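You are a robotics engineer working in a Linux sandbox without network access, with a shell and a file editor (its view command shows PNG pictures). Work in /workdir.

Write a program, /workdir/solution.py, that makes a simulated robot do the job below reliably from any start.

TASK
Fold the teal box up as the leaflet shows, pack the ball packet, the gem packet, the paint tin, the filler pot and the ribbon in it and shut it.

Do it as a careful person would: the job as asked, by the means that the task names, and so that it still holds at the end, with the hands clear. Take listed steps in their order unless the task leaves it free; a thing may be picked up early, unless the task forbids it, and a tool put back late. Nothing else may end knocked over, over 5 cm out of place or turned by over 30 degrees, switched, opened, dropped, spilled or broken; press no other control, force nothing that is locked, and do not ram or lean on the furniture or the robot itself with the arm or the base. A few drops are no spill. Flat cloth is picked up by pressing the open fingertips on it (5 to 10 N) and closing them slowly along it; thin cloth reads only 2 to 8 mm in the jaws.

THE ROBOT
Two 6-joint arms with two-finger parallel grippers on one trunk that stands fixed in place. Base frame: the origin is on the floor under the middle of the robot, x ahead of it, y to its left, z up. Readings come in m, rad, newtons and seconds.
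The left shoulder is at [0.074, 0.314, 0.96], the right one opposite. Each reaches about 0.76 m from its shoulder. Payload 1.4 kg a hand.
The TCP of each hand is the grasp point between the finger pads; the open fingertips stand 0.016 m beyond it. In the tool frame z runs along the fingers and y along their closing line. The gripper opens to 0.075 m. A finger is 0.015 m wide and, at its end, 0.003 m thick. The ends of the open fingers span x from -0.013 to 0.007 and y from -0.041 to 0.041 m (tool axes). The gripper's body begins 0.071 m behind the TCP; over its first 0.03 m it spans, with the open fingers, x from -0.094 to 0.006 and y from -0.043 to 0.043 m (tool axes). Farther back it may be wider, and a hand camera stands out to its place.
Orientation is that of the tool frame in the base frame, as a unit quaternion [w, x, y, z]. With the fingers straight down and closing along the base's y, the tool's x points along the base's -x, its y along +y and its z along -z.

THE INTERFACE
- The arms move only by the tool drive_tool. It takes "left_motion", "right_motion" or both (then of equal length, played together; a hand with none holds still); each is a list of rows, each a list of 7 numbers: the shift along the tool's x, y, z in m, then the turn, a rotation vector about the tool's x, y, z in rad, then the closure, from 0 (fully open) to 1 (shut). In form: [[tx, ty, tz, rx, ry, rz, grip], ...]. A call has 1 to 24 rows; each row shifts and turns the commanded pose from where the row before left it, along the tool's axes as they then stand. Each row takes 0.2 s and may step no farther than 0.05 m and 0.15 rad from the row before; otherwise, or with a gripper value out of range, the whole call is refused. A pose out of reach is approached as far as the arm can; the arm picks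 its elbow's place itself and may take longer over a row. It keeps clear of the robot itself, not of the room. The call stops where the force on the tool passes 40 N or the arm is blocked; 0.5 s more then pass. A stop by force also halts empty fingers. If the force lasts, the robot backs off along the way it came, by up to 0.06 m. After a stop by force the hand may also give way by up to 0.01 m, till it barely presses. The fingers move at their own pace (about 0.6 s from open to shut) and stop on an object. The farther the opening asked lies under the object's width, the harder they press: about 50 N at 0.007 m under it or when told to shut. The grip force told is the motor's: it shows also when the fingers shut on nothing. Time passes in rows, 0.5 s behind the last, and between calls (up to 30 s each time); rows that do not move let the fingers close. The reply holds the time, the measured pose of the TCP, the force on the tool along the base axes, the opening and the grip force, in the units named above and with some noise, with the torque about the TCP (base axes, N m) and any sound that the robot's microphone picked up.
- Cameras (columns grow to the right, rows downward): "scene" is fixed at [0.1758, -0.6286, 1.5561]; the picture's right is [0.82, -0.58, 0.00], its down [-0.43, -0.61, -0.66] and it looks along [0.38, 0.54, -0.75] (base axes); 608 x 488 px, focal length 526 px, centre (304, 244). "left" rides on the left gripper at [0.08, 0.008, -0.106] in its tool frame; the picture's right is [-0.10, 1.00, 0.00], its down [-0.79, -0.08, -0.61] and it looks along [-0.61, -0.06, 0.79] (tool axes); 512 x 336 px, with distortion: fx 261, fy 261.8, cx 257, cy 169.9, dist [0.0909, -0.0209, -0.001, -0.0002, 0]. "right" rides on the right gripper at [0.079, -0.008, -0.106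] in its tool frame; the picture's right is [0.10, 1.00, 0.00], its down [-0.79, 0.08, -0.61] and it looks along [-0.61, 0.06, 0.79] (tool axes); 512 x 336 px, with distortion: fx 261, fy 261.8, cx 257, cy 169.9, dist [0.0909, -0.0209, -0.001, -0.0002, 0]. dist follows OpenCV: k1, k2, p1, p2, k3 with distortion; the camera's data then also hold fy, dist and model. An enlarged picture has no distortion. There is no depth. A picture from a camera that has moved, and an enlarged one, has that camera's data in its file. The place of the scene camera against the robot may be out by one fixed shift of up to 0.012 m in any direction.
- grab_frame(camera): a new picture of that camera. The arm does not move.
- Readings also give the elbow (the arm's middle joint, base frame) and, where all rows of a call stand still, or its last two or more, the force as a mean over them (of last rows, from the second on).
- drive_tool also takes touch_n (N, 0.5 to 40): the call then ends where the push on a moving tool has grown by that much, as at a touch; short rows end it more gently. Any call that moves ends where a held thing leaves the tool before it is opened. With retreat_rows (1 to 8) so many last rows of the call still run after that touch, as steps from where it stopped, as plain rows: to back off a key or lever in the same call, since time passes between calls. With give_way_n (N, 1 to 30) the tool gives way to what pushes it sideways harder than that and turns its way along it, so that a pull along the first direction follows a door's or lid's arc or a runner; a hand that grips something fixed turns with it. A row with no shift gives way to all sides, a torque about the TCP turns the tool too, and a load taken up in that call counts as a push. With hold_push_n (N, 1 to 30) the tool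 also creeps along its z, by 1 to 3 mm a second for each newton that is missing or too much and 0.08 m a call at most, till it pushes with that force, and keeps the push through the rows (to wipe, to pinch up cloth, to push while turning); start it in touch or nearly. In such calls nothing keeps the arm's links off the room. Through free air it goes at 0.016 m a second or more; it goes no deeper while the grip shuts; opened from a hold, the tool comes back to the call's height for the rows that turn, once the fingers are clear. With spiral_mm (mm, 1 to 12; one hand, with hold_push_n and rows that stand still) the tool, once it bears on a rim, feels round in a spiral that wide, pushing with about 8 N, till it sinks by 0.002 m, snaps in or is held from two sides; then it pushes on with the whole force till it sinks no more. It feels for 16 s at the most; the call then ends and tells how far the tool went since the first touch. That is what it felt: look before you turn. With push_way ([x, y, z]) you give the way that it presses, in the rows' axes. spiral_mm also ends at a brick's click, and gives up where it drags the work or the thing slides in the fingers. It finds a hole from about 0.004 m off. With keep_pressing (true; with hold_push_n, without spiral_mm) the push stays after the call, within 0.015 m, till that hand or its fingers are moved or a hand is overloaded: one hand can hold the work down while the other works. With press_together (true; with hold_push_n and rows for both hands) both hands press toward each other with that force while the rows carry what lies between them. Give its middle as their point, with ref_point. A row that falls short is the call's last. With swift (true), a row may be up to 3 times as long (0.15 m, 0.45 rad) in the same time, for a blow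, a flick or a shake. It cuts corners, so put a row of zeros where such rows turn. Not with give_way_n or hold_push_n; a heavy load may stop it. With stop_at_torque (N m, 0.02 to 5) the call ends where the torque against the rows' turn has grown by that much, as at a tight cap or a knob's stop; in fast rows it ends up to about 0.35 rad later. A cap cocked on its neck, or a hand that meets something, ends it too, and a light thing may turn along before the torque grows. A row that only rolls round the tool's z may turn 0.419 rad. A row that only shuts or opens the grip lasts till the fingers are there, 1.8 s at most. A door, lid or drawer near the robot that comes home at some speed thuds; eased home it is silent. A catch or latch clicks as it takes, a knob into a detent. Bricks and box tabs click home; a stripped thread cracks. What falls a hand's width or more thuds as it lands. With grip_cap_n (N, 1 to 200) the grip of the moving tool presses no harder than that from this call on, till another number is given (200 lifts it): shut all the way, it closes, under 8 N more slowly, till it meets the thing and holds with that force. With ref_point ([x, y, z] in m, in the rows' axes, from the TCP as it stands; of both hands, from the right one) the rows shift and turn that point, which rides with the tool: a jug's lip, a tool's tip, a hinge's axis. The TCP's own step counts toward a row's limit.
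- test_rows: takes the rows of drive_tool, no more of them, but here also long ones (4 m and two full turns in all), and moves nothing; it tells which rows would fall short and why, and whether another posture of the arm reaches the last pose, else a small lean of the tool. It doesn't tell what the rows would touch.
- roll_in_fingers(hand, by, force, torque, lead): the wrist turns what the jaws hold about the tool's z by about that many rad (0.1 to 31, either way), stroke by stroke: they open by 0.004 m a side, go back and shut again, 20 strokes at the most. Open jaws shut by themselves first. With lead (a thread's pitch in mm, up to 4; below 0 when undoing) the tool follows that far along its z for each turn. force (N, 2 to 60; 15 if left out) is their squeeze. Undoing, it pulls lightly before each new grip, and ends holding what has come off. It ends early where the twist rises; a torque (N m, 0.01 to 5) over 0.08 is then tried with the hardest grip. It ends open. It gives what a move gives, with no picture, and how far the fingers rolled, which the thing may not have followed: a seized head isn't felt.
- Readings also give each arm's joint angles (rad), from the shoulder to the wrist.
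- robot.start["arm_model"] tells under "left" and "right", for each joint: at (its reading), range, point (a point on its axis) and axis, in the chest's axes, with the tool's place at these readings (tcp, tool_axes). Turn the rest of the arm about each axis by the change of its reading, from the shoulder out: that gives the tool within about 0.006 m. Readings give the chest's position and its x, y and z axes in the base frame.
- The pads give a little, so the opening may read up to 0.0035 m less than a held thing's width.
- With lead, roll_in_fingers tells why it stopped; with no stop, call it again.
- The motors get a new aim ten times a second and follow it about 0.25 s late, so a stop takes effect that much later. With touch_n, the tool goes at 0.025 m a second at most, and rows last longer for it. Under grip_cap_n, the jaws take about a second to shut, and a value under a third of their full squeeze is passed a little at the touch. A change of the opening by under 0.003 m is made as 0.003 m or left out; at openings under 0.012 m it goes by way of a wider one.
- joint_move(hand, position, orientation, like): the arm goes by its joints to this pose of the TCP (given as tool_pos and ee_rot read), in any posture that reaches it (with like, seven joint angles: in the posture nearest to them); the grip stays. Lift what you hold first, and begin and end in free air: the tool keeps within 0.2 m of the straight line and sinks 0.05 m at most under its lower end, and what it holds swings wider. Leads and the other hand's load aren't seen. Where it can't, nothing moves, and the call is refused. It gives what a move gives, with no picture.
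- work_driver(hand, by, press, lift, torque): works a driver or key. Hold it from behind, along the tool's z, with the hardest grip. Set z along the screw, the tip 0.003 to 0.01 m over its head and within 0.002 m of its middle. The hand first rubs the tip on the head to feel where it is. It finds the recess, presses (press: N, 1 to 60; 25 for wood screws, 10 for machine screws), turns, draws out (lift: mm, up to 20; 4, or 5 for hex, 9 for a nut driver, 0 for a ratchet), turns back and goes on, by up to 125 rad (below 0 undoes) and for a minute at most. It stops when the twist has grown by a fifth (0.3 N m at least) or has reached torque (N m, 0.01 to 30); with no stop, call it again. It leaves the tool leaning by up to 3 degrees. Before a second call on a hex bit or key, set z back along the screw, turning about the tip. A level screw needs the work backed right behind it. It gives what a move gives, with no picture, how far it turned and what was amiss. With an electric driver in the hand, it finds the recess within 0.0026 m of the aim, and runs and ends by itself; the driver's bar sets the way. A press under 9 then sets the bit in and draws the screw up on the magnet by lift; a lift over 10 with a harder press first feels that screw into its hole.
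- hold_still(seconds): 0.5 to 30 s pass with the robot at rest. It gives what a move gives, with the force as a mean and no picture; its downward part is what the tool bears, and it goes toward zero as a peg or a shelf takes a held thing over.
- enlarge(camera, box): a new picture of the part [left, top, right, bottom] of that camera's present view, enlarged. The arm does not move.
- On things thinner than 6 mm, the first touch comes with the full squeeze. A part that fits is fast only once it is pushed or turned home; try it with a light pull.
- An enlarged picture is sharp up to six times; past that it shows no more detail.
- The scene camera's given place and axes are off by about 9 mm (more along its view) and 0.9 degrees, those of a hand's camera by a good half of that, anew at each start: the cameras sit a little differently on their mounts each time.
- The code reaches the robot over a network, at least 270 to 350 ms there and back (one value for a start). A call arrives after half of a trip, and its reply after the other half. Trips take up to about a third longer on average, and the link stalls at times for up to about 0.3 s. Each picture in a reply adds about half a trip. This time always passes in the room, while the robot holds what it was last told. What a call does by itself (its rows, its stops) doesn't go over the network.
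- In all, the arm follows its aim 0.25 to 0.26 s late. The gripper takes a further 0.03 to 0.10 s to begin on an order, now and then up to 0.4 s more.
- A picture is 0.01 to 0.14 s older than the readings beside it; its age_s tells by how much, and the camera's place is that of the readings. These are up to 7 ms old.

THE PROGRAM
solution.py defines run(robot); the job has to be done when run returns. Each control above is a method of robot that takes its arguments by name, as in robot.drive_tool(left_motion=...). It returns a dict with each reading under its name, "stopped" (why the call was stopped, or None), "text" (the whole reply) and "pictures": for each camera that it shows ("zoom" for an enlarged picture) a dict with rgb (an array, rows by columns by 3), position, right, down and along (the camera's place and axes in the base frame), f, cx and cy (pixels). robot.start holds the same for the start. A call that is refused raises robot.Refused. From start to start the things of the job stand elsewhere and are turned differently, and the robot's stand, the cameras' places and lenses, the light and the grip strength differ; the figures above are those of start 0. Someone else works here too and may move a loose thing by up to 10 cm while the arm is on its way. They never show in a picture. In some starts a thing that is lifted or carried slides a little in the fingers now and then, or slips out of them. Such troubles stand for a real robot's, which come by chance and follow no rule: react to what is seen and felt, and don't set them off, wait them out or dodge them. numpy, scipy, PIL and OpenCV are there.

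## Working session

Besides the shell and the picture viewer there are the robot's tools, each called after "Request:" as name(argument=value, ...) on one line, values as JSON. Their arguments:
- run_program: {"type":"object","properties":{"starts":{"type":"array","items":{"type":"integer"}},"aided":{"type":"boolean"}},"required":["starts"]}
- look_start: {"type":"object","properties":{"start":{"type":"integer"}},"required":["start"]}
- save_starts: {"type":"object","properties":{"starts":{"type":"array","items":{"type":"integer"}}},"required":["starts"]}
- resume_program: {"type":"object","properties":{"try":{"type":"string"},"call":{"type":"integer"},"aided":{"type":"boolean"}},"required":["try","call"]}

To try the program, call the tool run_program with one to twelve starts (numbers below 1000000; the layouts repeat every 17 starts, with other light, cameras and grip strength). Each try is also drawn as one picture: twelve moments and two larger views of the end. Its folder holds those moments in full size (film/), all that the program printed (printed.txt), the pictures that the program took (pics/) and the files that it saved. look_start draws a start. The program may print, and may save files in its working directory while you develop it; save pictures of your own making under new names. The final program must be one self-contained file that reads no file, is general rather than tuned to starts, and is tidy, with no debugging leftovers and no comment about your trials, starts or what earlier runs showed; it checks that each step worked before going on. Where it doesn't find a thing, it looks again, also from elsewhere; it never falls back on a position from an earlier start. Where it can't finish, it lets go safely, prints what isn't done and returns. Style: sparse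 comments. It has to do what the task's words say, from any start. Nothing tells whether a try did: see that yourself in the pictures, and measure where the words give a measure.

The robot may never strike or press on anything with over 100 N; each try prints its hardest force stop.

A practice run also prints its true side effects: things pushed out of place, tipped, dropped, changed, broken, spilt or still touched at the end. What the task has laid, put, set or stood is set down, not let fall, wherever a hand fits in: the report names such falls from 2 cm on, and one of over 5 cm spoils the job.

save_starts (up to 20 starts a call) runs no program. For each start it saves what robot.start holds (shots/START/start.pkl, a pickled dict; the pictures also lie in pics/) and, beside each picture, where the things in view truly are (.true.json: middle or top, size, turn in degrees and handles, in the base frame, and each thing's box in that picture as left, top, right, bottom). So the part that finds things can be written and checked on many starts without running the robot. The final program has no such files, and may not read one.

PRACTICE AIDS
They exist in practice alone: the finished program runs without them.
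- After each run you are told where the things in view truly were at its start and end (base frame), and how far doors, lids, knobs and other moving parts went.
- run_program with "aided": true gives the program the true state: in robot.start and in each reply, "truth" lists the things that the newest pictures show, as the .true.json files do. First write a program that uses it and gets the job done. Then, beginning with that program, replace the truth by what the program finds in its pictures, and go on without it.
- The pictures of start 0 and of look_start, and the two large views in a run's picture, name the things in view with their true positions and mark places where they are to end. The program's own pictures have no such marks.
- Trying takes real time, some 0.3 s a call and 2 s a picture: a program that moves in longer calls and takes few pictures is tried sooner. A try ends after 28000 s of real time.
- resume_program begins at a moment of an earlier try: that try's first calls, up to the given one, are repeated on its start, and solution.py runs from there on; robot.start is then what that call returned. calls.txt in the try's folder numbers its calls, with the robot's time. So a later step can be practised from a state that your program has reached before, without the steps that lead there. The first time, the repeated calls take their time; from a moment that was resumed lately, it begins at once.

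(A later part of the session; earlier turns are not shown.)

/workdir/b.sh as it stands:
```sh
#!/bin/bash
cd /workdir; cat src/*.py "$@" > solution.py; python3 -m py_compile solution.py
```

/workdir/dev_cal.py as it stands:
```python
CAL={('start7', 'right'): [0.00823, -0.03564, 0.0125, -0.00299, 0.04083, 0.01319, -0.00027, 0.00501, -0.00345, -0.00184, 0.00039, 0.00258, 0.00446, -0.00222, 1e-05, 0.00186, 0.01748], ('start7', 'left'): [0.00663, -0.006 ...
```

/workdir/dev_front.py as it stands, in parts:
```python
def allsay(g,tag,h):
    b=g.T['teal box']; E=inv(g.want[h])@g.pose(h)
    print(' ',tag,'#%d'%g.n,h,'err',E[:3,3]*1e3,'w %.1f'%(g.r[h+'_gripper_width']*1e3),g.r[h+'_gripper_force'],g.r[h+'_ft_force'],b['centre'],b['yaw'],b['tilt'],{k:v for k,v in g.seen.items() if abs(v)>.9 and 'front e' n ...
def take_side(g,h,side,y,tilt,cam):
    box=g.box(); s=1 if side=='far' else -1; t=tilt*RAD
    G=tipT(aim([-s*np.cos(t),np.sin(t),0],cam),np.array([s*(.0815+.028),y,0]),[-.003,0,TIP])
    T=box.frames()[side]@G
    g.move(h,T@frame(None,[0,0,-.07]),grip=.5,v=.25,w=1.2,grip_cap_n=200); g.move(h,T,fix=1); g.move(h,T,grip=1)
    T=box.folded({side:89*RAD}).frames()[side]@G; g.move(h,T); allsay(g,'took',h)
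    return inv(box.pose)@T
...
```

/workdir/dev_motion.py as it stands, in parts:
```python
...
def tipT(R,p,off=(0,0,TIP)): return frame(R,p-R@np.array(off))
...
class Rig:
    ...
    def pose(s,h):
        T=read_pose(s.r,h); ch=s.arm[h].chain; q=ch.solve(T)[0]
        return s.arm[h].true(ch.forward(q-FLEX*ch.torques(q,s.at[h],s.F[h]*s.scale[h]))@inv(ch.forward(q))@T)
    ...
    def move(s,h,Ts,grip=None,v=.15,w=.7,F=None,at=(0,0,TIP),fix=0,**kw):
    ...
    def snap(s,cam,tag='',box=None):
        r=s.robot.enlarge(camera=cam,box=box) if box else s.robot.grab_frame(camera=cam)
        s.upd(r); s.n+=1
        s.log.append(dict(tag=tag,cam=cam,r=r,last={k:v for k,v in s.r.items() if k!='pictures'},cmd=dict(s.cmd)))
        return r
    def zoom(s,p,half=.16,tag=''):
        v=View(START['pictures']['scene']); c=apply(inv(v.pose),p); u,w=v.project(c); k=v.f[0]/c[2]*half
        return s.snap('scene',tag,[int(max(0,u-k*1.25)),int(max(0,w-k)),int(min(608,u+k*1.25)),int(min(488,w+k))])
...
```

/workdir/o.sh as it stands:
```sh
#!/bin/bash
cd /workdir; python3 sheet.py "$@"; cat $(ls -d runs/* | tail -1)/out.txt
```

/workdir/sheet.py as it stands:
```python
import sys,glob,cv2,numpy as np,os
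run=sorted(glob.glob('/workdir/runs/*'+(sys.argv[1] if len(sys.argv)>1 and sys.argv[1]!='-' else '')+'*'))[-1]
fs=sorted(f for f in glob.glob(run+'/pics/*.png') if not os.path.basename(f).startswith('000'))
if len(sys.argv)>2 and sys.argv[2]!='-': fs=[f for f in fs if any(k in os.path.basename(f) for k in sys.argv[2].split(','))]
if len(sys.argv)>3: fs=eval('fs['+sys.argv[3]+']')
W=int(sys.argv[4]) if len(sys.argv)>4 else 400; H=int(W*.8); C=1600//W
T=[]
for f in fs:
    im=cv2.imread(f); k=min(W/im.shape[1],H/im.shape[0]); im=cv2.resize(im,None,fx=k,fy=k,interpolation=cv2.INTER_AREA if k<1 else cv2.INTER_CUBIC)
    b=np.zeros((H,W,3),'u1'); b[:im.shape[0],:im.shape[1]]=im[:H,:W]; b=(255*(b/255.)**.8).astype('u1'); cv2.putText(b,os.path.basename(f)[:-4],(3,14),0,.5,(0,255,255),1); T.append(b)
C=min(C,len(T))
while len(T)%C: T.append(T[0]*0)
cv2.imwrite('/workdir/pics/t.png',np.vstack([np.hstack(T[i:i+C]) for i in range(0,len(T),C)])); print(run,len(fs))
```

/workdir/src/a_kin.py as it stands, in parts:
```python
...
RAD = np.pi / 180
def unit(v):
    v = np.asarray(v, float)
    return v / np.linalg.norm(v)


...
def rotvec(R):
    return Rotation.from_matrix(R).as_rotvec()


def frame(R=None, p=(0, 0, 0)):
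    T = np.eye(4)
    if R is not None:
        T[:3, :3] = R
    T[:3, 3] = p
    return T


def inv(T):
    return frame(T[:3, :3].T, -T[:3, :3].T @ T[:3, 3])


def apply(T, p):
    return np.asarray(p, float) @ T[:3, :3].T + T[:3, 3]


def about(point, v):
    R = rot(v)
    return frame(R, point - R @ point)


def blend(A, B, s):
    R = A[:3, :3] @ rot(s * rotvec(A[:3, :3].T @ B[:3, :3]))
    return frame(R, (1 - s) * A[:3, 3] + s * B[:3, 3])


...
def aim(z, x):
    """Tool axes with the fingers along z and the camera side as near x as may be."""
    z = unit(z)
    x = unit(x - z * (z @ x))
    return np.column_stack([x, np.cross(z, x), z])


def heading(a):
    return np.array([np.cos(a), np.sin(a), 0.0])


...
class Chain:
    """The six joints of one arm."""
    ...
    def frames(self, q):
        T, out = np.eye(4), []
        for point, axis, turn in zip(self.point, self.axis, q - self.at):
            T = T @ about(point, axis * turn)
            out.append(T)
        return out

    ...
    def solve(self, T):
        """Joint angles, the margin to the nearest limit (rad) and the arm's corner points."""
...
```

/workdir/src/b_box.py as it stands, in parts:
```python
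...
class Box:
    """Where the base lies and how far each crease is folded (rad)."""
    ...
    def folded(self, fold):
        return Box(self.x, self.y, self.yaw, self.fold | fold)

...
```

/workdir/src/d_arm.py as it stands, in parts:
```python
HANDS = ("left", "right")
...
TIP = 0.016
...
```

Request:
resume_program(try="042_start7", call=716, aided=true)

```text
start 7: the program ran to its end; ended at 1480 s after 37 calls; force stops 0; side effects: none; picture: runs/043_start7/film.png
truly, at the start (base frame, m): teal box middle [0.4, -0.177, 0.741], turned 173.0 degrees; ball packet middle [0.422, 0.274, 0.758], turned 70.0 degrees; teal box inside top [0.4, -0.179, 0.743], turned 173.0 degrees; gem packet middle [0.511, 0.283, 0.757], turned 70.0 degrees; paint tin middle [0.561, 0.179, 0.758], turned 70.0 degrees; filler pot middle [0.589, 0.254, 0.758], turned 70.0 degrees; ribbon middle [0.483, 0.208, 0.757], turned 70.0 degrees; teal box right front ear middle [0.306, -0.053, 0.741], turned to -0.0 degrees (shut 90.0, open 0.0); teal box right side middle [0.292, -0.165, 0.741], turned to -0.0 degrees (shut 90.0, open 0.0); teal box front wall middle [0.413, -0.065, 0.741], turned to -0.0 degrees (shut 90.0, open 0.0); teal box wall top middle [0.417, -0.035, 0.741], turned to -0.0 degrees (shut 90.0, open 0.0); teal box inner wall middle [0.42, -0.006, 0.741], turned to -0.0 degrees (shut 90.0, open 0.0); supplies board middle [0.486, 0.25, 0.758], turned 70.0 degrees; teal box right back ear middle [0.279, -0.276, 0.741], turned to 0.0 degrees (shut 90.0, open 0.0); teal box back wall middle [0.386, -0.29, 0.741], turned to -0.0 degrees (shut 90.0, open 0.0); teal box left front ear middle [0.52, -0.078, 0.741], turned to -0.0 degrees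 (shut 90.0, open 0.0)
truly, at the end (base frame, m): teal box middle [0.368, -0.059, 0.741], turned -171.0 degrees; ball packet middle [0.422, 0.274, 0.758], turned 70.0 degrees; teal box inside top [0.368, -0.061, 0.743], turned -171.0 degrees; gem packet middle [0.511, 0.283, 0.757], turned 70.0 degrees; paint tin middle [0.561, 0.179, 0.758], turned 70.0 degrees; filler pot middle [0.589, 0.254, 0.758], turned 70.0 degrees; ribbon middle [0.483, 0.208, 0.757], turned 70.0 degrees; teal box wall top middle [0.355, 0.023, 0.795], turned to 81.1 degrees (shut 90.0, open 0.0); teal box front wall middle [0.355, 0.027, 0.768], turned to 89.5 degrees (shut 90.0, open 0.0); teal box inner wall middle [0.356, 0.02, 0.769], turned to 98.1 degrees (shut 90.0, open 0.0); teal box left front ear middle [0.407, 0.031, 0.769], turned to 89.7 degrees (shut 90.0, open 0.0); teal box right side middle [0.287, -0.071, 0.768], turned to 89.2 degrees (shut 90.0, open 0.0); teal box left side middle [0.449, -0.047, 0.768], turned to 88.7 degrees (shut 90.0, open 0.0); teal box right back ear middle [0.328, -0.151, 0.768], turned to 87.7 degrees (shut 90.0, open 0.0); teal box left back ear middle [0.432, -0.135, 0.769], turned to 88.1 degrees (shut 90.0, open 0.0); supplies board middle [0.486, 0.25, 0.758], turned 70.0 degrees
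truly, parts that move: teal box right front ear turns from 90 (shut) to 0 (open) degrees: -0 at the start, -0 to 89.6 on the way, 89.6 at the end; teal box right side turns from 90 (shut) to 0 (open) degrees: -0 at the start, -0 to 89.5 on the way, 89.2 at the end; teal box front wall turns from 90 (shut) to 0 (open) degrees: -0 at the start, -0 to 89.5 on the way, 89.5 at the end; teal box wall top turns from 90 (shut) to 0 (open) degrees: -0 at the start, -0 to 81.1 on the way, 81.1 at the end; teal box inner wall turns from 90 (shut) to 0 (open) degrees: -0 at the start, -0 to 98.1 on the way, 98.1 at the end; teal box right back ear turns from 90 (shut) to 0 (open) degrees: 0 at the start, 0 to 88.1 on the way, 87.7 at the end; teal box back wall turns from 90 (shut) to 0 (open) degrees: -0 at the start, -0.2 to -0 on the way, -0 at the end; teal box left front ear turns from 90 (shut) to 0 (open) degrees: -0 at the start, -0 to 89.8 on the way, 89.7 at the end
```

```bash
cd /workdir; ./o.sh - zoom -5: 320
```

```text
/workdir/runs/043_start7 5
  ! left hand out of reach, approached as far as the arm can: row 2 (row 2: the arm would meet the robot's body; short by 0.022 m and 0.0 rad)
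  ! left hand out of reach, approached as far as the arm can: row 1 (row 1: the arm would meet the robot's body; short by 0.026 m and 0.0 rad)
  took front #4 left err [0. 0. 0.] w 0.0 15.7 [-1.0, 2.6, 0.8] [0.37, -0.087, 0.742] -173.0 0 {'near wing': 85.7, 'top': 81.1, 'inner': 98.1, 'front': 89.5, 'flap': 93.1}
margin right -0.03
margin right -0.27
margin right -0.54
margin right -0.82
  ! right hand out of reach, approached as far as the arm can: row 18 (row 18: joint 4 at its end (1 is at the shoulder); short by 0.015 m and 0.07 rad)
  back up #9 right err [0. 0. 0.] w 2.2 52.3 [-1.5, -3.2, 1.3] [0.366, -0.06, 0.761] -173.0 13 {'flap': 104.3, 'lid': 14.6, 'top': 81.1, 'inner': 98.1, 'far wing': 91.7, 'near wing': 85.7, 'front': 89.5}
margin right -0.82
margin right -0.49
margin right -0.18
  ! right hand out of reach, approached as far as the arm can: row 1 (row 1: joint 4 at its end (1 is at the shoulder); short by 0.017 m and 0.07 rad)
margin right -0.1
  ! right hand out of reach, approached as far as the arm can: row 3 (row 3: joint 4 at its end (1 is at the shoulder); short by 0.021 m and 0.0 rad)
  let go #14 right err [0. 0. 0.] w 30.2 0.1 [-1.3, -0.3, -1.8] [0.368, -0.059, 0.741] -171.0 0 {'top': 81.1, 'inner': 98.1, 'front': 89.5, 'near back ear': 87.7, 'far back ear': 88.1}
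margin right -1.15
margin right -1.33
  ! right hand out of reach, approached as far as the arm can: row 9 (row 9: joint 4 at its end (1 is at the shoulder); short by 0.007 m and 0.07 rad)
margin right -0.6
  ! right hand out of reach, approached as far as the arm can: row 7 (row 7: joint 4 at its end (1 is at the shoulder); short by 0.006 m and 0.035 rad)
  behind #16 right err [0. 0. 0.] w 0.0 40.2 [-0.8, 0.7, 0.2] [0.368, -0.059, 0.741] -171.0 0 {'flap': 93.4, 'top': 81.1, 'inner': 98.1, 'front': 89.5, 'near wing': 85.7, 'far wing': 91.6}
margin right -0.43
margin right -0.24
  ! right hand out of reach, approached as far as the arm can: row 1 (row 1: joint 4 at its end (1 is at the shoulder); short by 0.01 m and 0.052 rad)
  (90, 0, 55) #17 right err [0. 0. 0.] w 0.0 40.3 [-3.3, 1.4, 0.9] [0.368, -0.059, 0.741] -171.0 0 {'flap': 93.4, 'top': 81.1, 'inner': 98.1, 'front': 89.5, 'near wing': 85.7, 'far wing': 91.6}
  (90, 60, 25) #20 right err [ 3.4  0.7 -3.4] w 0.0 39.8 [-0.7, -0.7, 0.7] [0.368, -0.059, 0.741] -171.0 0 {'top': 81.1, 'inner': 98.1, 'front': 89.5, 'near back ear': 87.7, 'far back ear': 88.1}
  ! left hand out of reach, approached as far as the arm can: row 1 (row 1: the arm would meet the other arm; short by 0.028 m and 0.0 rad)
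  (90, 78, 15) #25 right err [ 3.6 -0.2 -1.8] w 0.0 40.0 [-5.7, -2.5, -0.7] [0.368, -0.059, 0.741] -171.0 0 {'top': 81.1, 'inner': 98.1, 'front': 89.5, 'near back ear': 87.7, 'far back ear': 88.1}
  (90, 90, 10) #26 right err [ 0.8 -2.3  0.1] w 0.0 39.8 [-1.2, -1.2, 1.0] [0.368, -0.059, 0.741] -171.0 0 {'top': 81.1, 'inner': 98.1, 'front': 89.5, 'near back ear': 87.7, 'far back ear': 88.1}
  (90, 90, 10) #27 right err [  5.9 -13.7  15. ] w 0.0 39.8 [-0.7, 0.3, -0.1] [0.368, -0.059, 0.741] -171.0 0 {'top': 81.1, 'inner': 98.1, 'front': 89.5, 'near back ear': 87.7, 'far back ear': 88.1}
  (90, 90, 10) #28 right err [ 16.6 -38.   42.2] w 0.0 40.2 [-0.6, 0.5, 2.4] [0.368, -0.059, 0.741] -171.0 0 {'inner': 98.1, 'front': 89.5, 'top': 81.1, 'near back ear': 87.7, 'far back ear': 88.1}
margin right -0.07
  ! right hand out of reach, approached as far as the arm can: row 4 (row 4: the arm would meet the other arm; short by 0.021 m and 0.0 rad)
  off #33 right err [0. 0. 0.] w 0.0 40.3 [-1.7, -1.5, -0.4] [0.368, -0.059, 0.741] -171.0 0 {'top': 81.1, 'front': 89.5, 'inner': 98.1, 'near back ear': 87.7, 'far back ear': 88.1}
  later #34 right err [-0.4  0.3 -0.2] w 0.0 39.9 [-1.4, -2.1, -0.9] [0.368, -0.059, 0.741] -171.0 0 {'top': 81.1, 'front': 89.5, 'inner': 98.1, 'near back ear': 87.7, 'far back ear': 88.1}
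```

View /workdir/pics/t.png

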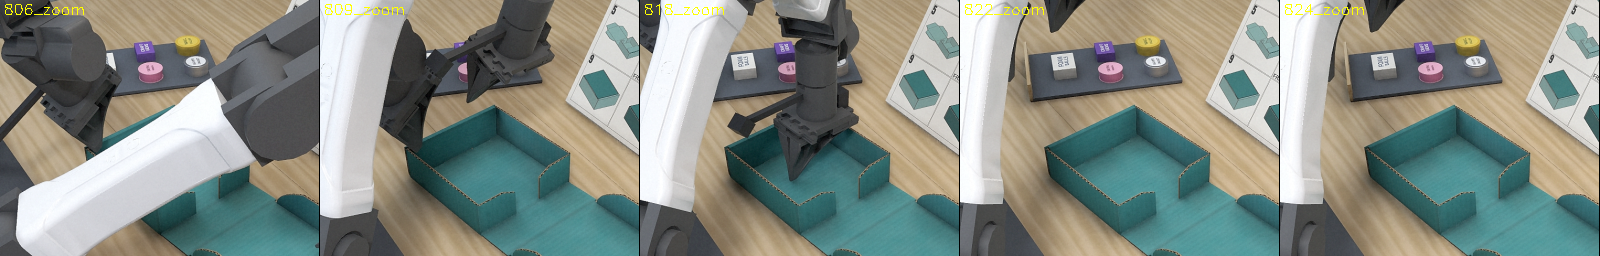

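```bash
cd /workdir; ls runs/043_start7/film; python3 - <<'E'
import pickle,numpy as np
s=pickle.load(open('shots/7/start.pkl','rb'))
np.set_printoptions(precision=3,suppress=True,linewidth=160)
m=s['arm_model']['right']
for k in m: print(k,np.array(m[k]).tolist())
E
```

```text
00_862s.png
01_909s.png
02_957s.png
03_1008s.png
04_1062s.png
05_1120s.png
06_1243s.png
07_1309s.png
08_1382s.png
09_1391s.png
10_1419s.png
11_1480s.png
at [0.74822, 0.24853, 0.0, 1.54113, 1.35019, 1.56556, 0.74456]
range [[-2.58309, 3.01942], [-1.53589, 2.05949], [0.0, 0.0], [0.03491, 3.05433], [-1.53589, 1.53589], [0.03491, 3.10669], [-2.05949, 2.05949]]
point [[0.06, -0.3, -0.0409], [0.0746, -0.2864, 0.0], [0.0746, -0.2864, 0.0], [0.1222, -0.2422, 0.2559], [0.307, -0.0706, 0.2613], [0.3361, -0.0437, 0.1873], [0.3071, -0.0704, 0.152]]
axis [[0.0, 0.0, 1.0], [-0.6804, 0.7329, 0.0], [0.0, 0.0, 0.0], [-0.6804, 0.7329, 0.0], [-0.6804, 0.7329, 0.0], [-0.7329, -0.6804, -0.0018], [-0.0023, 0.0051, -1.0]]
slides [False, False, False, False, False, False, False]
tcp [0.2628, -0.0699, 0.0211]
tool_axes [[-1.0, -0.0037, 0.0022], [-0.0036, 1.0, 0.0051], [-0.0023, 0.0051, -1.0]]
```

View /workdir/runs/043_start7/film.png

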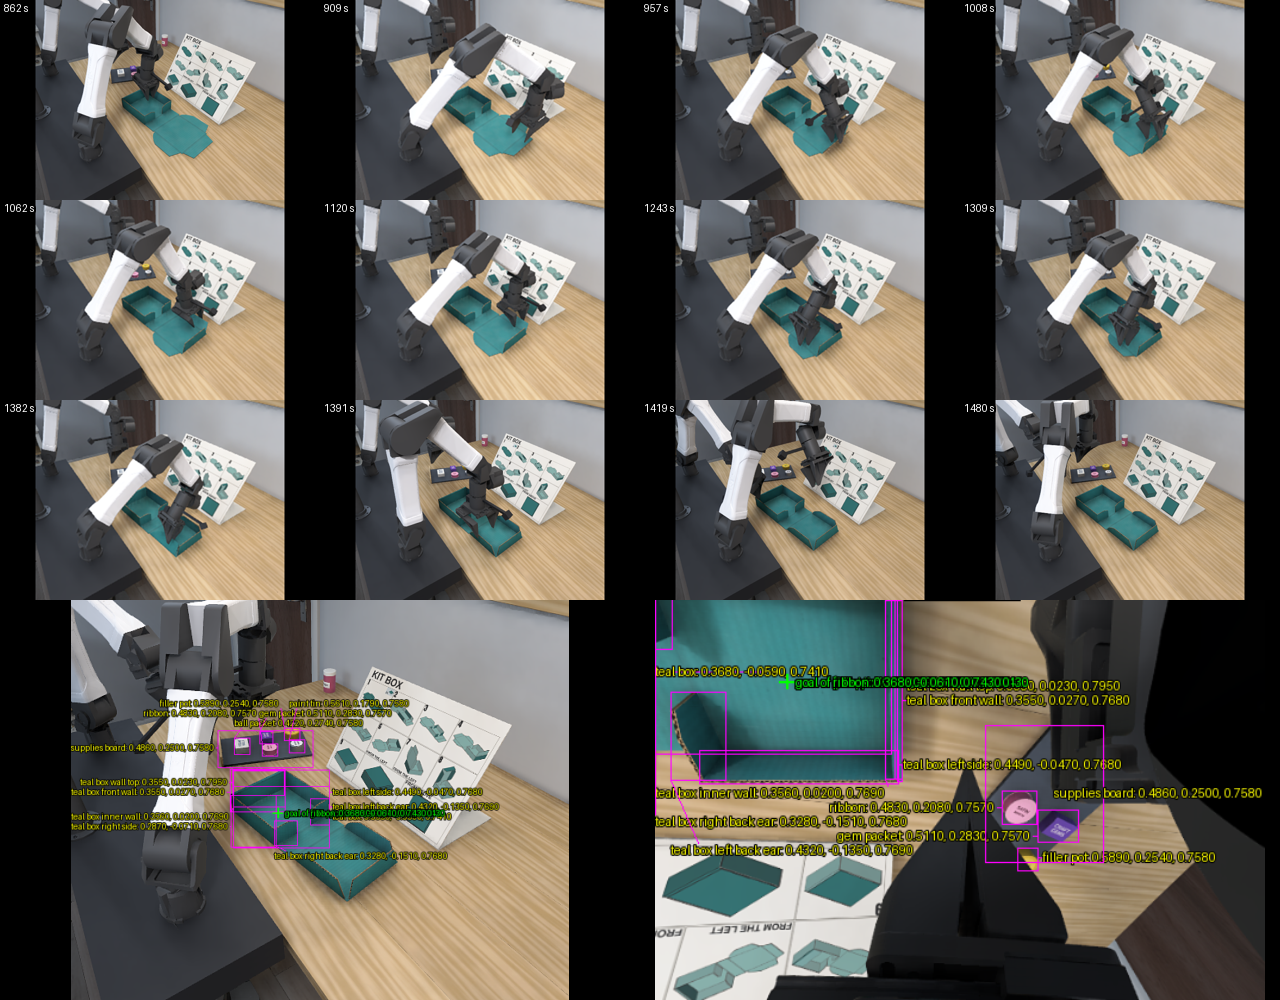

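```bash
cd /workdir; cat > exp.py <<'E'
@quiet
def run(robot):
    g=Rig(robot); rng=np.random.default_rng(0); out=[]
    def row(A,B): D=inv(A)@B; return [*map(float,D[:3,3]),*map(float,rotvec(D[:3,:3])),0.]
    def rnd(h,lo,hi):
        ch=g.arm[h].chain
        while 1:
            z=unit([*rng.uniform(-.8,.8,2),-1]); R=aim(z,heading(rng.uniform(0,6.3)))
            A=frame(R,rng.uniform(lo,hi))
            if ch.solve(A)[1]>.2: return A
    g.move('left',frame(aim(-Z,-X),[.33,.5,.95])); g.move('right',frame(aim(-Z,-X),[.35,-.25,.95]))
    n=0
    while n<260:
        h='right'; A=rnd(h,[.38,-.55,.76],[.42,0,.95]); B=frame(None,[-.25,0,0])@A; ch=g.arm[h].chain
        if min(ch.solve(blend(g.cmd[h],A,s))[1] for s in np.linspace(0,1,8))<.1: continue
        r=robot.test_rows(right_motion=[row(g.cmd[h],A),row(A,B)]); out.append(('body',A,B,r['text'])); n+=1
        if n<4: print(r.keys(),r['text'])
    g.move('left',frame(aim(-Z,-X),[.35,.3,.95])); g.move('right',frame(aim(-Z,-X),[.35,-.3,.95]))
    n=0
    while n<260:
        A={'left':rnd('left',[.33,.15,.76],[.48,.22,.92]),'right':rnd('right',[.33,-.3,.76],[.48,-.22,.92])}
        B={'left':frame(None,[0,-.16,0])@A['left'],'right':frame(None,[0,.24,0])@A['right']}
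        if min(g.arm[h].chain.solve(blend(g.cmd[h],A[h],s))[1] for s in np.linspace(0,1,8) for h in HANDS)<.1: continue
        r=robot.test_rows(**{h+'_motion':[row(g.cmd[h],A[h]),row(A[h],B[h])] for h in HANDS}); out.append(('arms',A,B,r['text'])); n+=1
        if n<4: print(r['text'])
    pickle.dump(out,open('probe.pkl','wb'))
E
./b.sh dev_cal.py dev_start.py dev_motion.py exp.py
```

```text
(no output)
```

Request:
run_program(starts=[7], aided=true)

```text
start 7: the program ran to its end; ended at 184 s after 524 calls; force stops 0; side effects: none; picture: runs/044_start7/film.png
truly, at the start (base frame, m): teal box middle [0.4, -0.177, 0.741], turned 173.0 degrees; ball packet middle [0.422, 0.274, 0.758], turned 70.0 degrees; teal box inside top [0.4, -0.179, 0.743], turned 173.0 degrees; gem packet middle [0.511, 0.283, 0.757], turned 70.0 degrees; paint tin middle [0.561, 0.179, 0.758], turned 70.0 degrees; filler pot middle [0.589, 0.254, 0.758], turned 70.0 degrees; ribbon middle [0.483, 0.208, 0.757], turned 70.0 degrees; teal box right front ear middle [0.306, -0.053, 0.741], turned to -0.0 degrees (shut 90.0, open 0.0); teal box right side middle [0.292, -0.165, 0.741], turned to -0.0 degrees (shut 90.0, open 0.0); teal box front wall middle [0.413, -0.065, 0.741], turned to -0.0 degrees (shut 90.0, open 0.0); teal box wall top middle [0.417, -0.035, 0.741], turned to -0.0 degrees (shut 90.0, open 0.0); teal box inner wall middle [0.42, -0.006, 0.741], turned to -0.0 degrees (shut 90.0, open 0.0); supplies board middle [0.486, 0.25, 0.758], turned 70.0 degrees; teal box right back ear middle [0.279, -0.276, 0.741], turned to 0.0 degrees (shut 90.0, open 0.0); teal box back wall middle [0.386, -0.29, 0.741], turned to -0.0 degrees (shut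 90.0, open 0.0); teal box left front ear middle [0.52, -0.078, 0.741], turned to -0.0 degrees (shut 90.0, open 0.0)
truly, at the end (base frame, m): teal box middle [0.4, -0.177, 0.741], turned 173.0 degrees; ball packet middle [0.422, 0.274, 0.758], turned 70.0 degrees; teal box inside top [0.4, -0.179, 0.743], turned 173.0 degrees; gem packet middle [0.511, 0.283, 0.757], turned 70.0 degrees; paint tin middle [0.561, 0.179, 0.758], turned 70.0 degrees; filler pot middle [0.589, 0.254, 0.758], turned 70.0 degrees; ribbon middle [0.483, 0.208, 0.757], turned 70.0 degrees; teal box back wall middle [0.386, -0.29, 0.741], turned to -0.0 degrees (shut 90.0, open 0.0); teal box right back ear middle [0.279, -0.276, 0.741], turned to 0.0 degrees (shut 90.0, open 0.0); teal box lid middle [0.374, -0.397, 0.741], turned to 0.0 degrees (shut 90.0, open 0.0); teal box right lid wing middle [0.276, -0.389, 0.741], turned to 0.0 degrees (shut 90.0, open 0.0); supplies board middle [0.486, 0.25, 0.758], turned 70.0 degrees; teal box left back ear middle [0.494, -0.302, 0.741], turned to 0.0 degrees (shut 90.0, open 0.0); teal box right side middle [0.292, -0.165, 0.741], turned to -0.0 degrees (shut 90.0, open 0.0); teal box left lid wing middle [0.47, -0.412, 0.741], turned to 0.0 degrees (shut 90.0, open 0.0); teal box left side middle [0.507, -0.19, 0.741], turned to -0.0 degrees (shut 90.0, open 0.0)
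truly, parts that move: teal box right front ear turns from 90 (shut) to 0 (open) degrees: -0 at the start, -0 to -0 on the way, -0 at the end; teal box right side turns from 90 (shut) to 0 (open) degrees: -0 at the start, -0 to -0 on the way, -0 at the end; teal box front wall turns from 90 (shut) to 0 (open) degrees: -0 at the start, -0 to -0 on the way, -0 at the end; teal box wall top turns from 90 (shut) to 0 (open) degrees: -0 at the start, -0 to -0 on the way, -0 at the end; teal box inner wall turns from 90 (shut) to 0 (open) degrees: -0 at the start, -0 to -0 on the way, -0 at the end; teal box right back ear turns from 90 (shut) to 0 (open) degrees: 0 at the start, 0 to 0 on the way, 0 at the end; teal box back wall turns from 90 (shut) to 0 (open) degrees: -0 at the start, -0 to -0 on the way, -0 at the end; teal box left front ear turns from 90 (shut) to 0 (open) degrees: -0 at the start, -0 to -0 on the way, -0 at the end
```

```bash
cd /workdir; cat runs/044*/out.txt | cut -c1-400
```

```text
dict_keys(['stopped', 'text', 'right hand would fall short', 'truth', 'pictures']) right hand would fall short: row 2 (row 2: the arm would meet the robot's body; short by 0.114 m and 0.0 rad; no clear posture reaches the last pose from here)
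dict_keys(['stopped', 'text', 'right hand would fall short', 'truth', 'pictures']) right hand would fall short: row 2 (row 2: the arm would meet the robot's body; short by 0.088 m and 0.0 rad; no clear posture reaches the last pose from here)
dict_keys(['stopped', 'text', 'right hand would fall short', 'truth', 'pictures']) right hand would fall short: row 2 (row 2: the arm would meet the robot's body; short by 0.048 m and 0.0 rad; no clear posture reaches the last pose from here; it does with the tool turned by [0.157, 0.209, -0.035] rad about the base axes)
left hand would fall short: row 2 (row 2: the arm would meet the other arm; short by 0.076 m and 0.0 rad; no clear posture reaches the last pose from here; it does with the tool turned by [-0.052, -0.209, -0.14] rad about the base axes)
right hand would fall short: row 2 (row 2: the arm would meet the other arm; short by 0.126 m and 0.0 rad; another posture of the arm reaches the last pose)
every row is in reach
every row is in reach
```

```bash
cd /workdir; cat > fitcol.py <<'E'
import pickle,re,numpy as np
exec(open('src/a_kin.py').read())
np.set_printoptions(precision=3,suppress=True,linewidth=160)
st=pickle.load(open('shots/7/start.pkl','rb')); ch={h:Chain(st,h) for h in('left','right')}
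print(ch['right'].wrist,ch['right'].links)
P=pickle.load(open('runs/044_start7/probe.pkl','rb'))
body=[];arms=[]
for k,A,B,t in P:
    if k=='body':
        m=re.search(r"row 2 \(row 2: the arm would meet the robot's body; short by ([\d.]+) m",t)
        if m: body.append(frame(None,[float(m[1]),0,0])@B)
    else:
        m=re.findall(r"(\w+) hand would fall short: row 2 \(row 2: the arm would meet the other arm; short by ([\d.]+) m",t)
        if len(m)==2: arms.append({'left':frame(None,[0,float(m[0][1]),0])@B['left'],'right':frame(None,[0,-float(m[1][1]),0])@B['right']})
print(len(body),len(arms))
def pts(h,T):
    s,e,k,w=ch[h].solve(T)[2]
    sg=1 if h=='left' else -1
    L=[(0,0,0),(-.012,0,-.035),(-.05,0,-.05),(-.012,.035,-.085),(-.012,-.035,-.085),(-.075,.035,-.085),(-.075,-.035,-.085),(-.044,0,-.125),(.08,.008*sg,-.106),(.03,0,-.125)]
    return np.vstack([apply(T,np.array(L)),w,(w+k)/2,k,[k+(e-k)*f for f in(.2,.4,.6,.8,1)]])
G=np.array([0,1,1,2,2,2,2,3,4,5,6,7,8,9,9,9,9,9]); names='tip finger body motor cam boom wrist mid knuckle fore'.split()
r0=np.array([.03,.035,.025,.035,.02,.01,.035,.04,.04,.035])
PB=np.array([pts('right',T) for T in body]); PA=np.array([[pts(h,T[h]) for h in('left','right')] for T in arms])
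D=np.linalg.norm(PA[:,0,:,None]-PA[:,1,None],axis=-1)
def res(p,full=0):
    r=p[:10][G]; x,z0,z1=p[10:]
    d=np.hypot(np.maximum(PB[...,0]-x,0),np.maximum(np.maximum(PB[...,2]-z1,z0-PB[...,2]),0))-r
    a=D-r[:,None]-r[None]
    if full: return d,a
    return np.r_[d.min(1),a.reshape(len(a),-1).min(1),(p[:10]-r0)*.1]
f=least_squares(res,np.r_[r0,.13,.85,.9],loss='soft_l1',f_scale=.004); print(dict(zip(names,f.x.round(3))),f.x[10:])
d,a=res(f.x,1); dm=d.min(1); am=a.reshape(len(a),-1).min(1)
print(np.percentile(dm,[0,5,25,50,75,95,100]),np.percentile(am,[0,5,25,50,75,95,100]))
print(np.bincount(G[d.argmin(1)]))
for i in np.argsort(-dm)[:6]: print(dm[i].round(3),names[G[d[i].argmin()]],body[i][:3,3],body[i][:3,2],body[i][:3,0])
for i in np.argsort(-am)[:8]: j=np.unravel_index(a[i].argmin(),a[i].shape); print(am[i].round(3),names[G[j[0]]],names[G[j[1]]])
E
python3 fitcol.py
```

```text
[-0.044  0.    -0.166] [np.float64(0.26401554878453654), np.float64(0.2522434538298269), np.float64(0.07407079668553607)]
195 113
{'tip': np.float64(0.024), 'finger': np.float64(0.017), 'body': np.float64(0.015), 'motor': np.float64(0.032), 'cam': np.float64(0.004), 'boom': np.float64(-0.031), 'wrist': np.float64(0.035), 'mid': np.float64(0.072), 'knuckle': np.float64(0.031), 'fore': np.float64(0.06)} [0.175 0.821 0.896]
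[-0.054 -0.024 -0.009 -0.003  0.006  0.022  0.074] [-0.046 -0.02  -0.007  0.001  0.017  0.046  0.058]
[75  8 65  0 35  0  0 12]
0.074 tip [ 0.257 -0.261  0.95 ] [ 0.437  0.507 -0.743] [-0.874  0.044 -0.484]
0.049 tip [ 0.248 -0.256  0.873] [ 0.174  0.516 -0.839] [-0.973  0.223 -0.065]
0.035 tip [ 0.233 -0.414  0.907] [ 0.231 -0.41  -0.882] [-0.777  0.468 -0.421]
0.034 tip [ 0.23  -0.23   0.913] [ 0.475 -0.166 -0.864] [-0.877 -0.172 -0.449]
0.029 tip [ 0.182 -0.209  0.949] [-0.077  0.586 -0.806] [-0.997 -0.05   0.059]
0.028 body [ 0.206 -0.068  0.771] [-0.507  0.405 -0.761] [-0.021 -0.888 -0.459]
0.058 mid cam
0.055 body cam
0.052 finger body
0.051 body mid
0.05 body mid
0.047 mid body
0.045 cam mid
0.041 body cam
```

```bash
cd /workdir
python3 - <<'E'
s=open('dev_lid.py').read()
s+='''
def tip_over(g,G,y,angle,wait=0):
    B=g.box().pose; h='right'; sg=-np.sign(y)
    P=[B@about(np.array([0,y,-.0014]),X*sg*a*RAD)@G for a in np.linspace(0,angle,13)]
    g.move(h,P[:7],v=.1); allsay(g,'half',h); g.move(h,P[7:],v=.1); allsay(g,'tipped',h); g.zoom(apply(B,[0,y,.05]),.2)
    if wait: g.r=g.robot.hold_still(seconds=wait)
    g.move(h,P[::-1],v=.1); g.snap('scene'); allsay(g,'down',h)
def let_go(g,h):
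    T=g.want[h]; g.move(h,T,grip=.6); g.move(h,T@frame(None,[0,0,-.06])); g.move(h,frame(None,Z*.08)@g.want[h])
'''
open('dev_lid.py','w').write(s)
E
cat > exp.py <<'E'
@quiet
def run(robot):
    g=Rig(robot); g.snap('scene'); h='right'
    g.move(h,frame(None,Z*.06)@g.want[h])
    G=take_side(g,h,'near',0.,-22,-Y)
    g.move(h,Box(.42,-.08,0).pose@G,v=.05,fix=1); g.snap('scene')
    tip_over(g,G,-.0865,88); let_go(g,h); g.snap('scene'); allsay(g,'rest',h)
    g.r=robot.hold_still(seconds=10); g.snap('scene'); allsay(g,'rest',h)
    box=g.box(); a=box.fold['back']; R=aim(-Z,-Y)
    def P(a,z=0): return tipT(R,apply(box.folded(dict(back=a)).frames()['lid'],[0,-.235,.0014+z]),[.007,0,TIP])
    g.move(h,[P(a,.06),P(a,.01)],grip=1)
    for i in range(2):
        g.move(h,[P(x) for x in np.linspace(a,0,6)],v=.08); g.move(h,P(0),F=-10*Z); allsay(g,'flat',h); g.r=robot.hold_still(seconds=10)
        g.move(h,P(0)); g.move(h,[P(x,.01) for x in np.linspace(0,a,6)],v=.08); g.snap('scene'); allsay(g,'rest',h)
E
./b.sh dev_cal.py dev_start.py dev_motion.py dev_front.py dev_lid.py exp.py
```

```text
(no output)
```

Request:
resume_program(try="041_start7", call=436, aided=true)

```text
start 7: the program ran to its end; ended at 939 s after 34 calls; force stops 0; side effects: none; picture: runs/045_start7/film.png
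truly, at the start (base frame, m): teal box middle [0.4, -0.177, 0.741], turned 173.0 degrees; ball packet middle [0.422, 0.274, 0.758], turned 70.0 degrees; teal box inside top [0.4, -0.179, 0.743], turned 173.0 degrees; gem packet middle [0.511, 0.283, 0.757], turned 70.0 degrees; paint tin middle [0.561, 0.179, 0.758], turned 70.0 degrees; filler pot middle [0.589, 0.254, 0.758], turned 70.0 degrees; ribbon middle [0.483, 0.208, 0.757], turned 70.0 degrees; teal box right front ear middle [0.306, -0.053, 0.741], turned to -0.0 degrees (shut 90.0, open 0.0); teal box right side middle [0.292, -0.165, 0.741], turned to -0.0 degrees (shut 90.0, open 0.0); teal box front wall middle [0.413, -0.065, 0.741], turned to -0.0 degrees (shut 90.0, open 0.0); teal box wall top middle [0.417, -0.035, 0.741], turned to -0.0 degrees (shut 90.0, open 0.0); teal box inner wall middle [0.42, -0.006, 0.741], turned to -0.0 degrees (shut 90.0, open 0.0); supplies board middle [0.486, 0.25, 0.758], turned 70.0 degrees; teal box right back ear middle [0.279, -0.276, 0.741], turned to 0.0 degrees (shut 90.0, open 0.0); teal box back wall middle [0.386, -0.29, 0.741], turned to -0.0 degrees (shut 90.0, open 0.0); teal box left front ear middle [0.52, -0.078, 0.741], turned to -0.0 degrees (shut 90.0, open 0.0)
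truly, at the end (base frame, m): teal box middle [0.419, -0.082, 0.741], turned 179.0 degrees; ball packet middle [0.422, 0.274, 0.758], turned 70.0 degrees; teal box inside top [0.419, -0.084, 0.743], turned 179.0 degrees; gem packet middle [0.511, 0.283, 0.757], turned 70.0 degrees; paint tin middle [0.561, 0.179, 0.758], turned 70.0 degrees; filler pot middle [0.589, 0.254, 0.758], turned 70.0 degrees; ribbon middle [0.483, 0.208, 0.757], turned 70.0 degrees; teal box lid middle [0.416, -0.292, 0.795], turned to -1.1 degrees (shut 90.0, open 0.0); teal box lid flap middle [0.415, -0.387, 0.836], turned to 0.2 degrees (shut 90.0, open 0.0); teal box left lid wing middle [0.514, -0.296, 0.797], turned to 0.2 degrees (shut 90.0, open 0.0); teal box right lid wing middle [0.318, -0.294, 0.797], turned to 0.4 degrees (shut 90.0, open 0.0); teal box back wall middle [0.417, -0.193, 0.752], turned to 24.3 degrees (shut 90.0, open 0.0); teal box left back ear middle [0.471, -0.167, 0.769], turned to 87.7 degrees (shut 90.0, open 0.0); teal box right back ear middle [0.366, -0.166, 0.768], turned to 87.5 degrees (shut 90.0, open 0.0); supplies board middle [0.486, 0.25, 0.758], turned 70.0 degrees; teal box wall top middle [0.42, 0.001, 0.795], turned to 81.1 degrees (shut 90.0, open 0.0)
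truly, parts that move: teal box right front ear turns from 90 (shut) to 0 (open) degrees: -0 at the start, -0 to 89.6 on the way, 89.6 at the end; teal box right side turns from 90 (shut) to 0 (open) degrees: -0 at the start, -0 to 89.8 on the way, 89.8 at the end; teal box front wall turns from 90 (shut) to 0 (open) degrees: -0 at the start, -0 to 89.5 on the way, 89.5 at the end; teal box wall top turns from 90 (shut) to 0 (open) degrees: -0 at the start, -0 to 81.1 on the way, 81.1 at the end; teal box inner wall turns from 90 (shut) to 0 (open) degrees: -0 at the start, -0 to 98 on the way, 98 at the end; teal box right back ear turns from 90 (shut) to 0 (open) degrees: 0 at the start, 0 to 89.4 on the way, 87.5 at the end; teal box back wall turns from 90 (shut) to 0 (open) degrees: -0 at the start, -0.3 to 86.3 on the way, 24.3 at the end; teal box left front ear turns from 90 (shut) to 0 (open) degrees: -0 at the start, -0 to 89.8 on the way, 89.8 at the end
```

```bash
cd /workdir; ./o.sh - zoom,scene -6: 266
```

```text
/workdir/runs/045_start7 6
  took #7 right err [-0.   0.   1.2] w 2.2 53.3 [-0.8, -1.2, 1.3] [0.387, -0.087, 0.742] -172.0 0 {'near back ear': 88.1, 'inner': 98.0, 'top': 81.1, 'front': 89.5, 'far back ear': 88.3}
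  half #11 right err [-0.2 -2.4 -1.7] w 2.2 52.3 [3.9, 2.4, 0.8] [0.424, -0.11, 0.804] 179.0 43 {'near back ear': 87.7, 'inner': 98.0, 'top': 81.1, 'front': 89.5, 'back': 39.2, 'far back ear': 88.0}
  tipped #12 right err [-1.5 -3.9 -2.3] w 2.2 53.1 [-3.3, 2.8, 1.0] [0.424, -0.172, 0.83] 179.0 88 {'near back ear': 89.4, 'inner': 98.0, 'top': 81.1, 'front': 89.5, 'back': 86.3, 'lid': 2.0}
  down #15 right err [-1.   0.3 -0.2] w 2.2 52.7 [-4.3, -4.9, 0.9] [0.419, -0.082, 0.743] 179.0 1 {'near back ear': 87.5, 'inner': 98.0, 'top': 81.1, 'front': 89.5, 'back': 27.8, 'far back ear': 87.7}
margin right -0.06
  ! right hand out of reach, approached as far as the arm can: row 3 (row 3: joint 4 at its end (1 is at the shoulder); short by 0.01 m and 0.0 rad)
  rest #19 right err [0. 0. 0.] w 30.2 0.1 [2.0, 2.4, -0.1] [0.419, -0.082, 0.741] 179.0 0 {'top': 81.1, 'inner': 98.0, 'front': 89.5, 'near back ear': 87.5}
  rest #20 right err [-0.2 -0.1 -0.4] w 30.2 0.1 [-0.4, 0.6, -1.2] [0.419, -0.082, 0.741] 179.0 0 {'top': 81.1, 'inner': 98.0, 'front': 89.5, 'near back ear': 87.5}
  flat #23 right err [-7.6  2.8  2.2] w 0.0 40.0 [0.3, -0.7, 7.4] [0.419, -0.091, 0.778] 179.0 25 {'back': 24.7, 'near back ear': 87.5, 'far back ear': 87.7}
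  rest #26 right err [-2.7 -0.1 -1.8] w 0.0 40.0 [1.0, 0.0, -0.6] [0.419, -0.082, 0.741] 179.0 0 {'lid': -1.1, 'back': 25.0, 'far back ear': 87.7, 'near back ear': 87.5, 'top': 81.1}
  flat #28 right err [-6.1  6.   2.1] w 0.0 40.6 [-0.8, 0.6, 5.9] [0.419, -0.09, 0.777] 179.0 24 {'back': 24.1, 'near back ear': 87.5, 'far back ear': 87.7}
  rest #31 right err [-3.3 -0.7  0.3] w 0.0 40.3 [-0.1, -0.4, -0.9] [0.419, -0.082, 0.741] 179.0 0 {'lid': -1.1, 'back': 24.3, 'far back ear': 87.7, 'near back ear': 87.5, 'top': 81.1}
```

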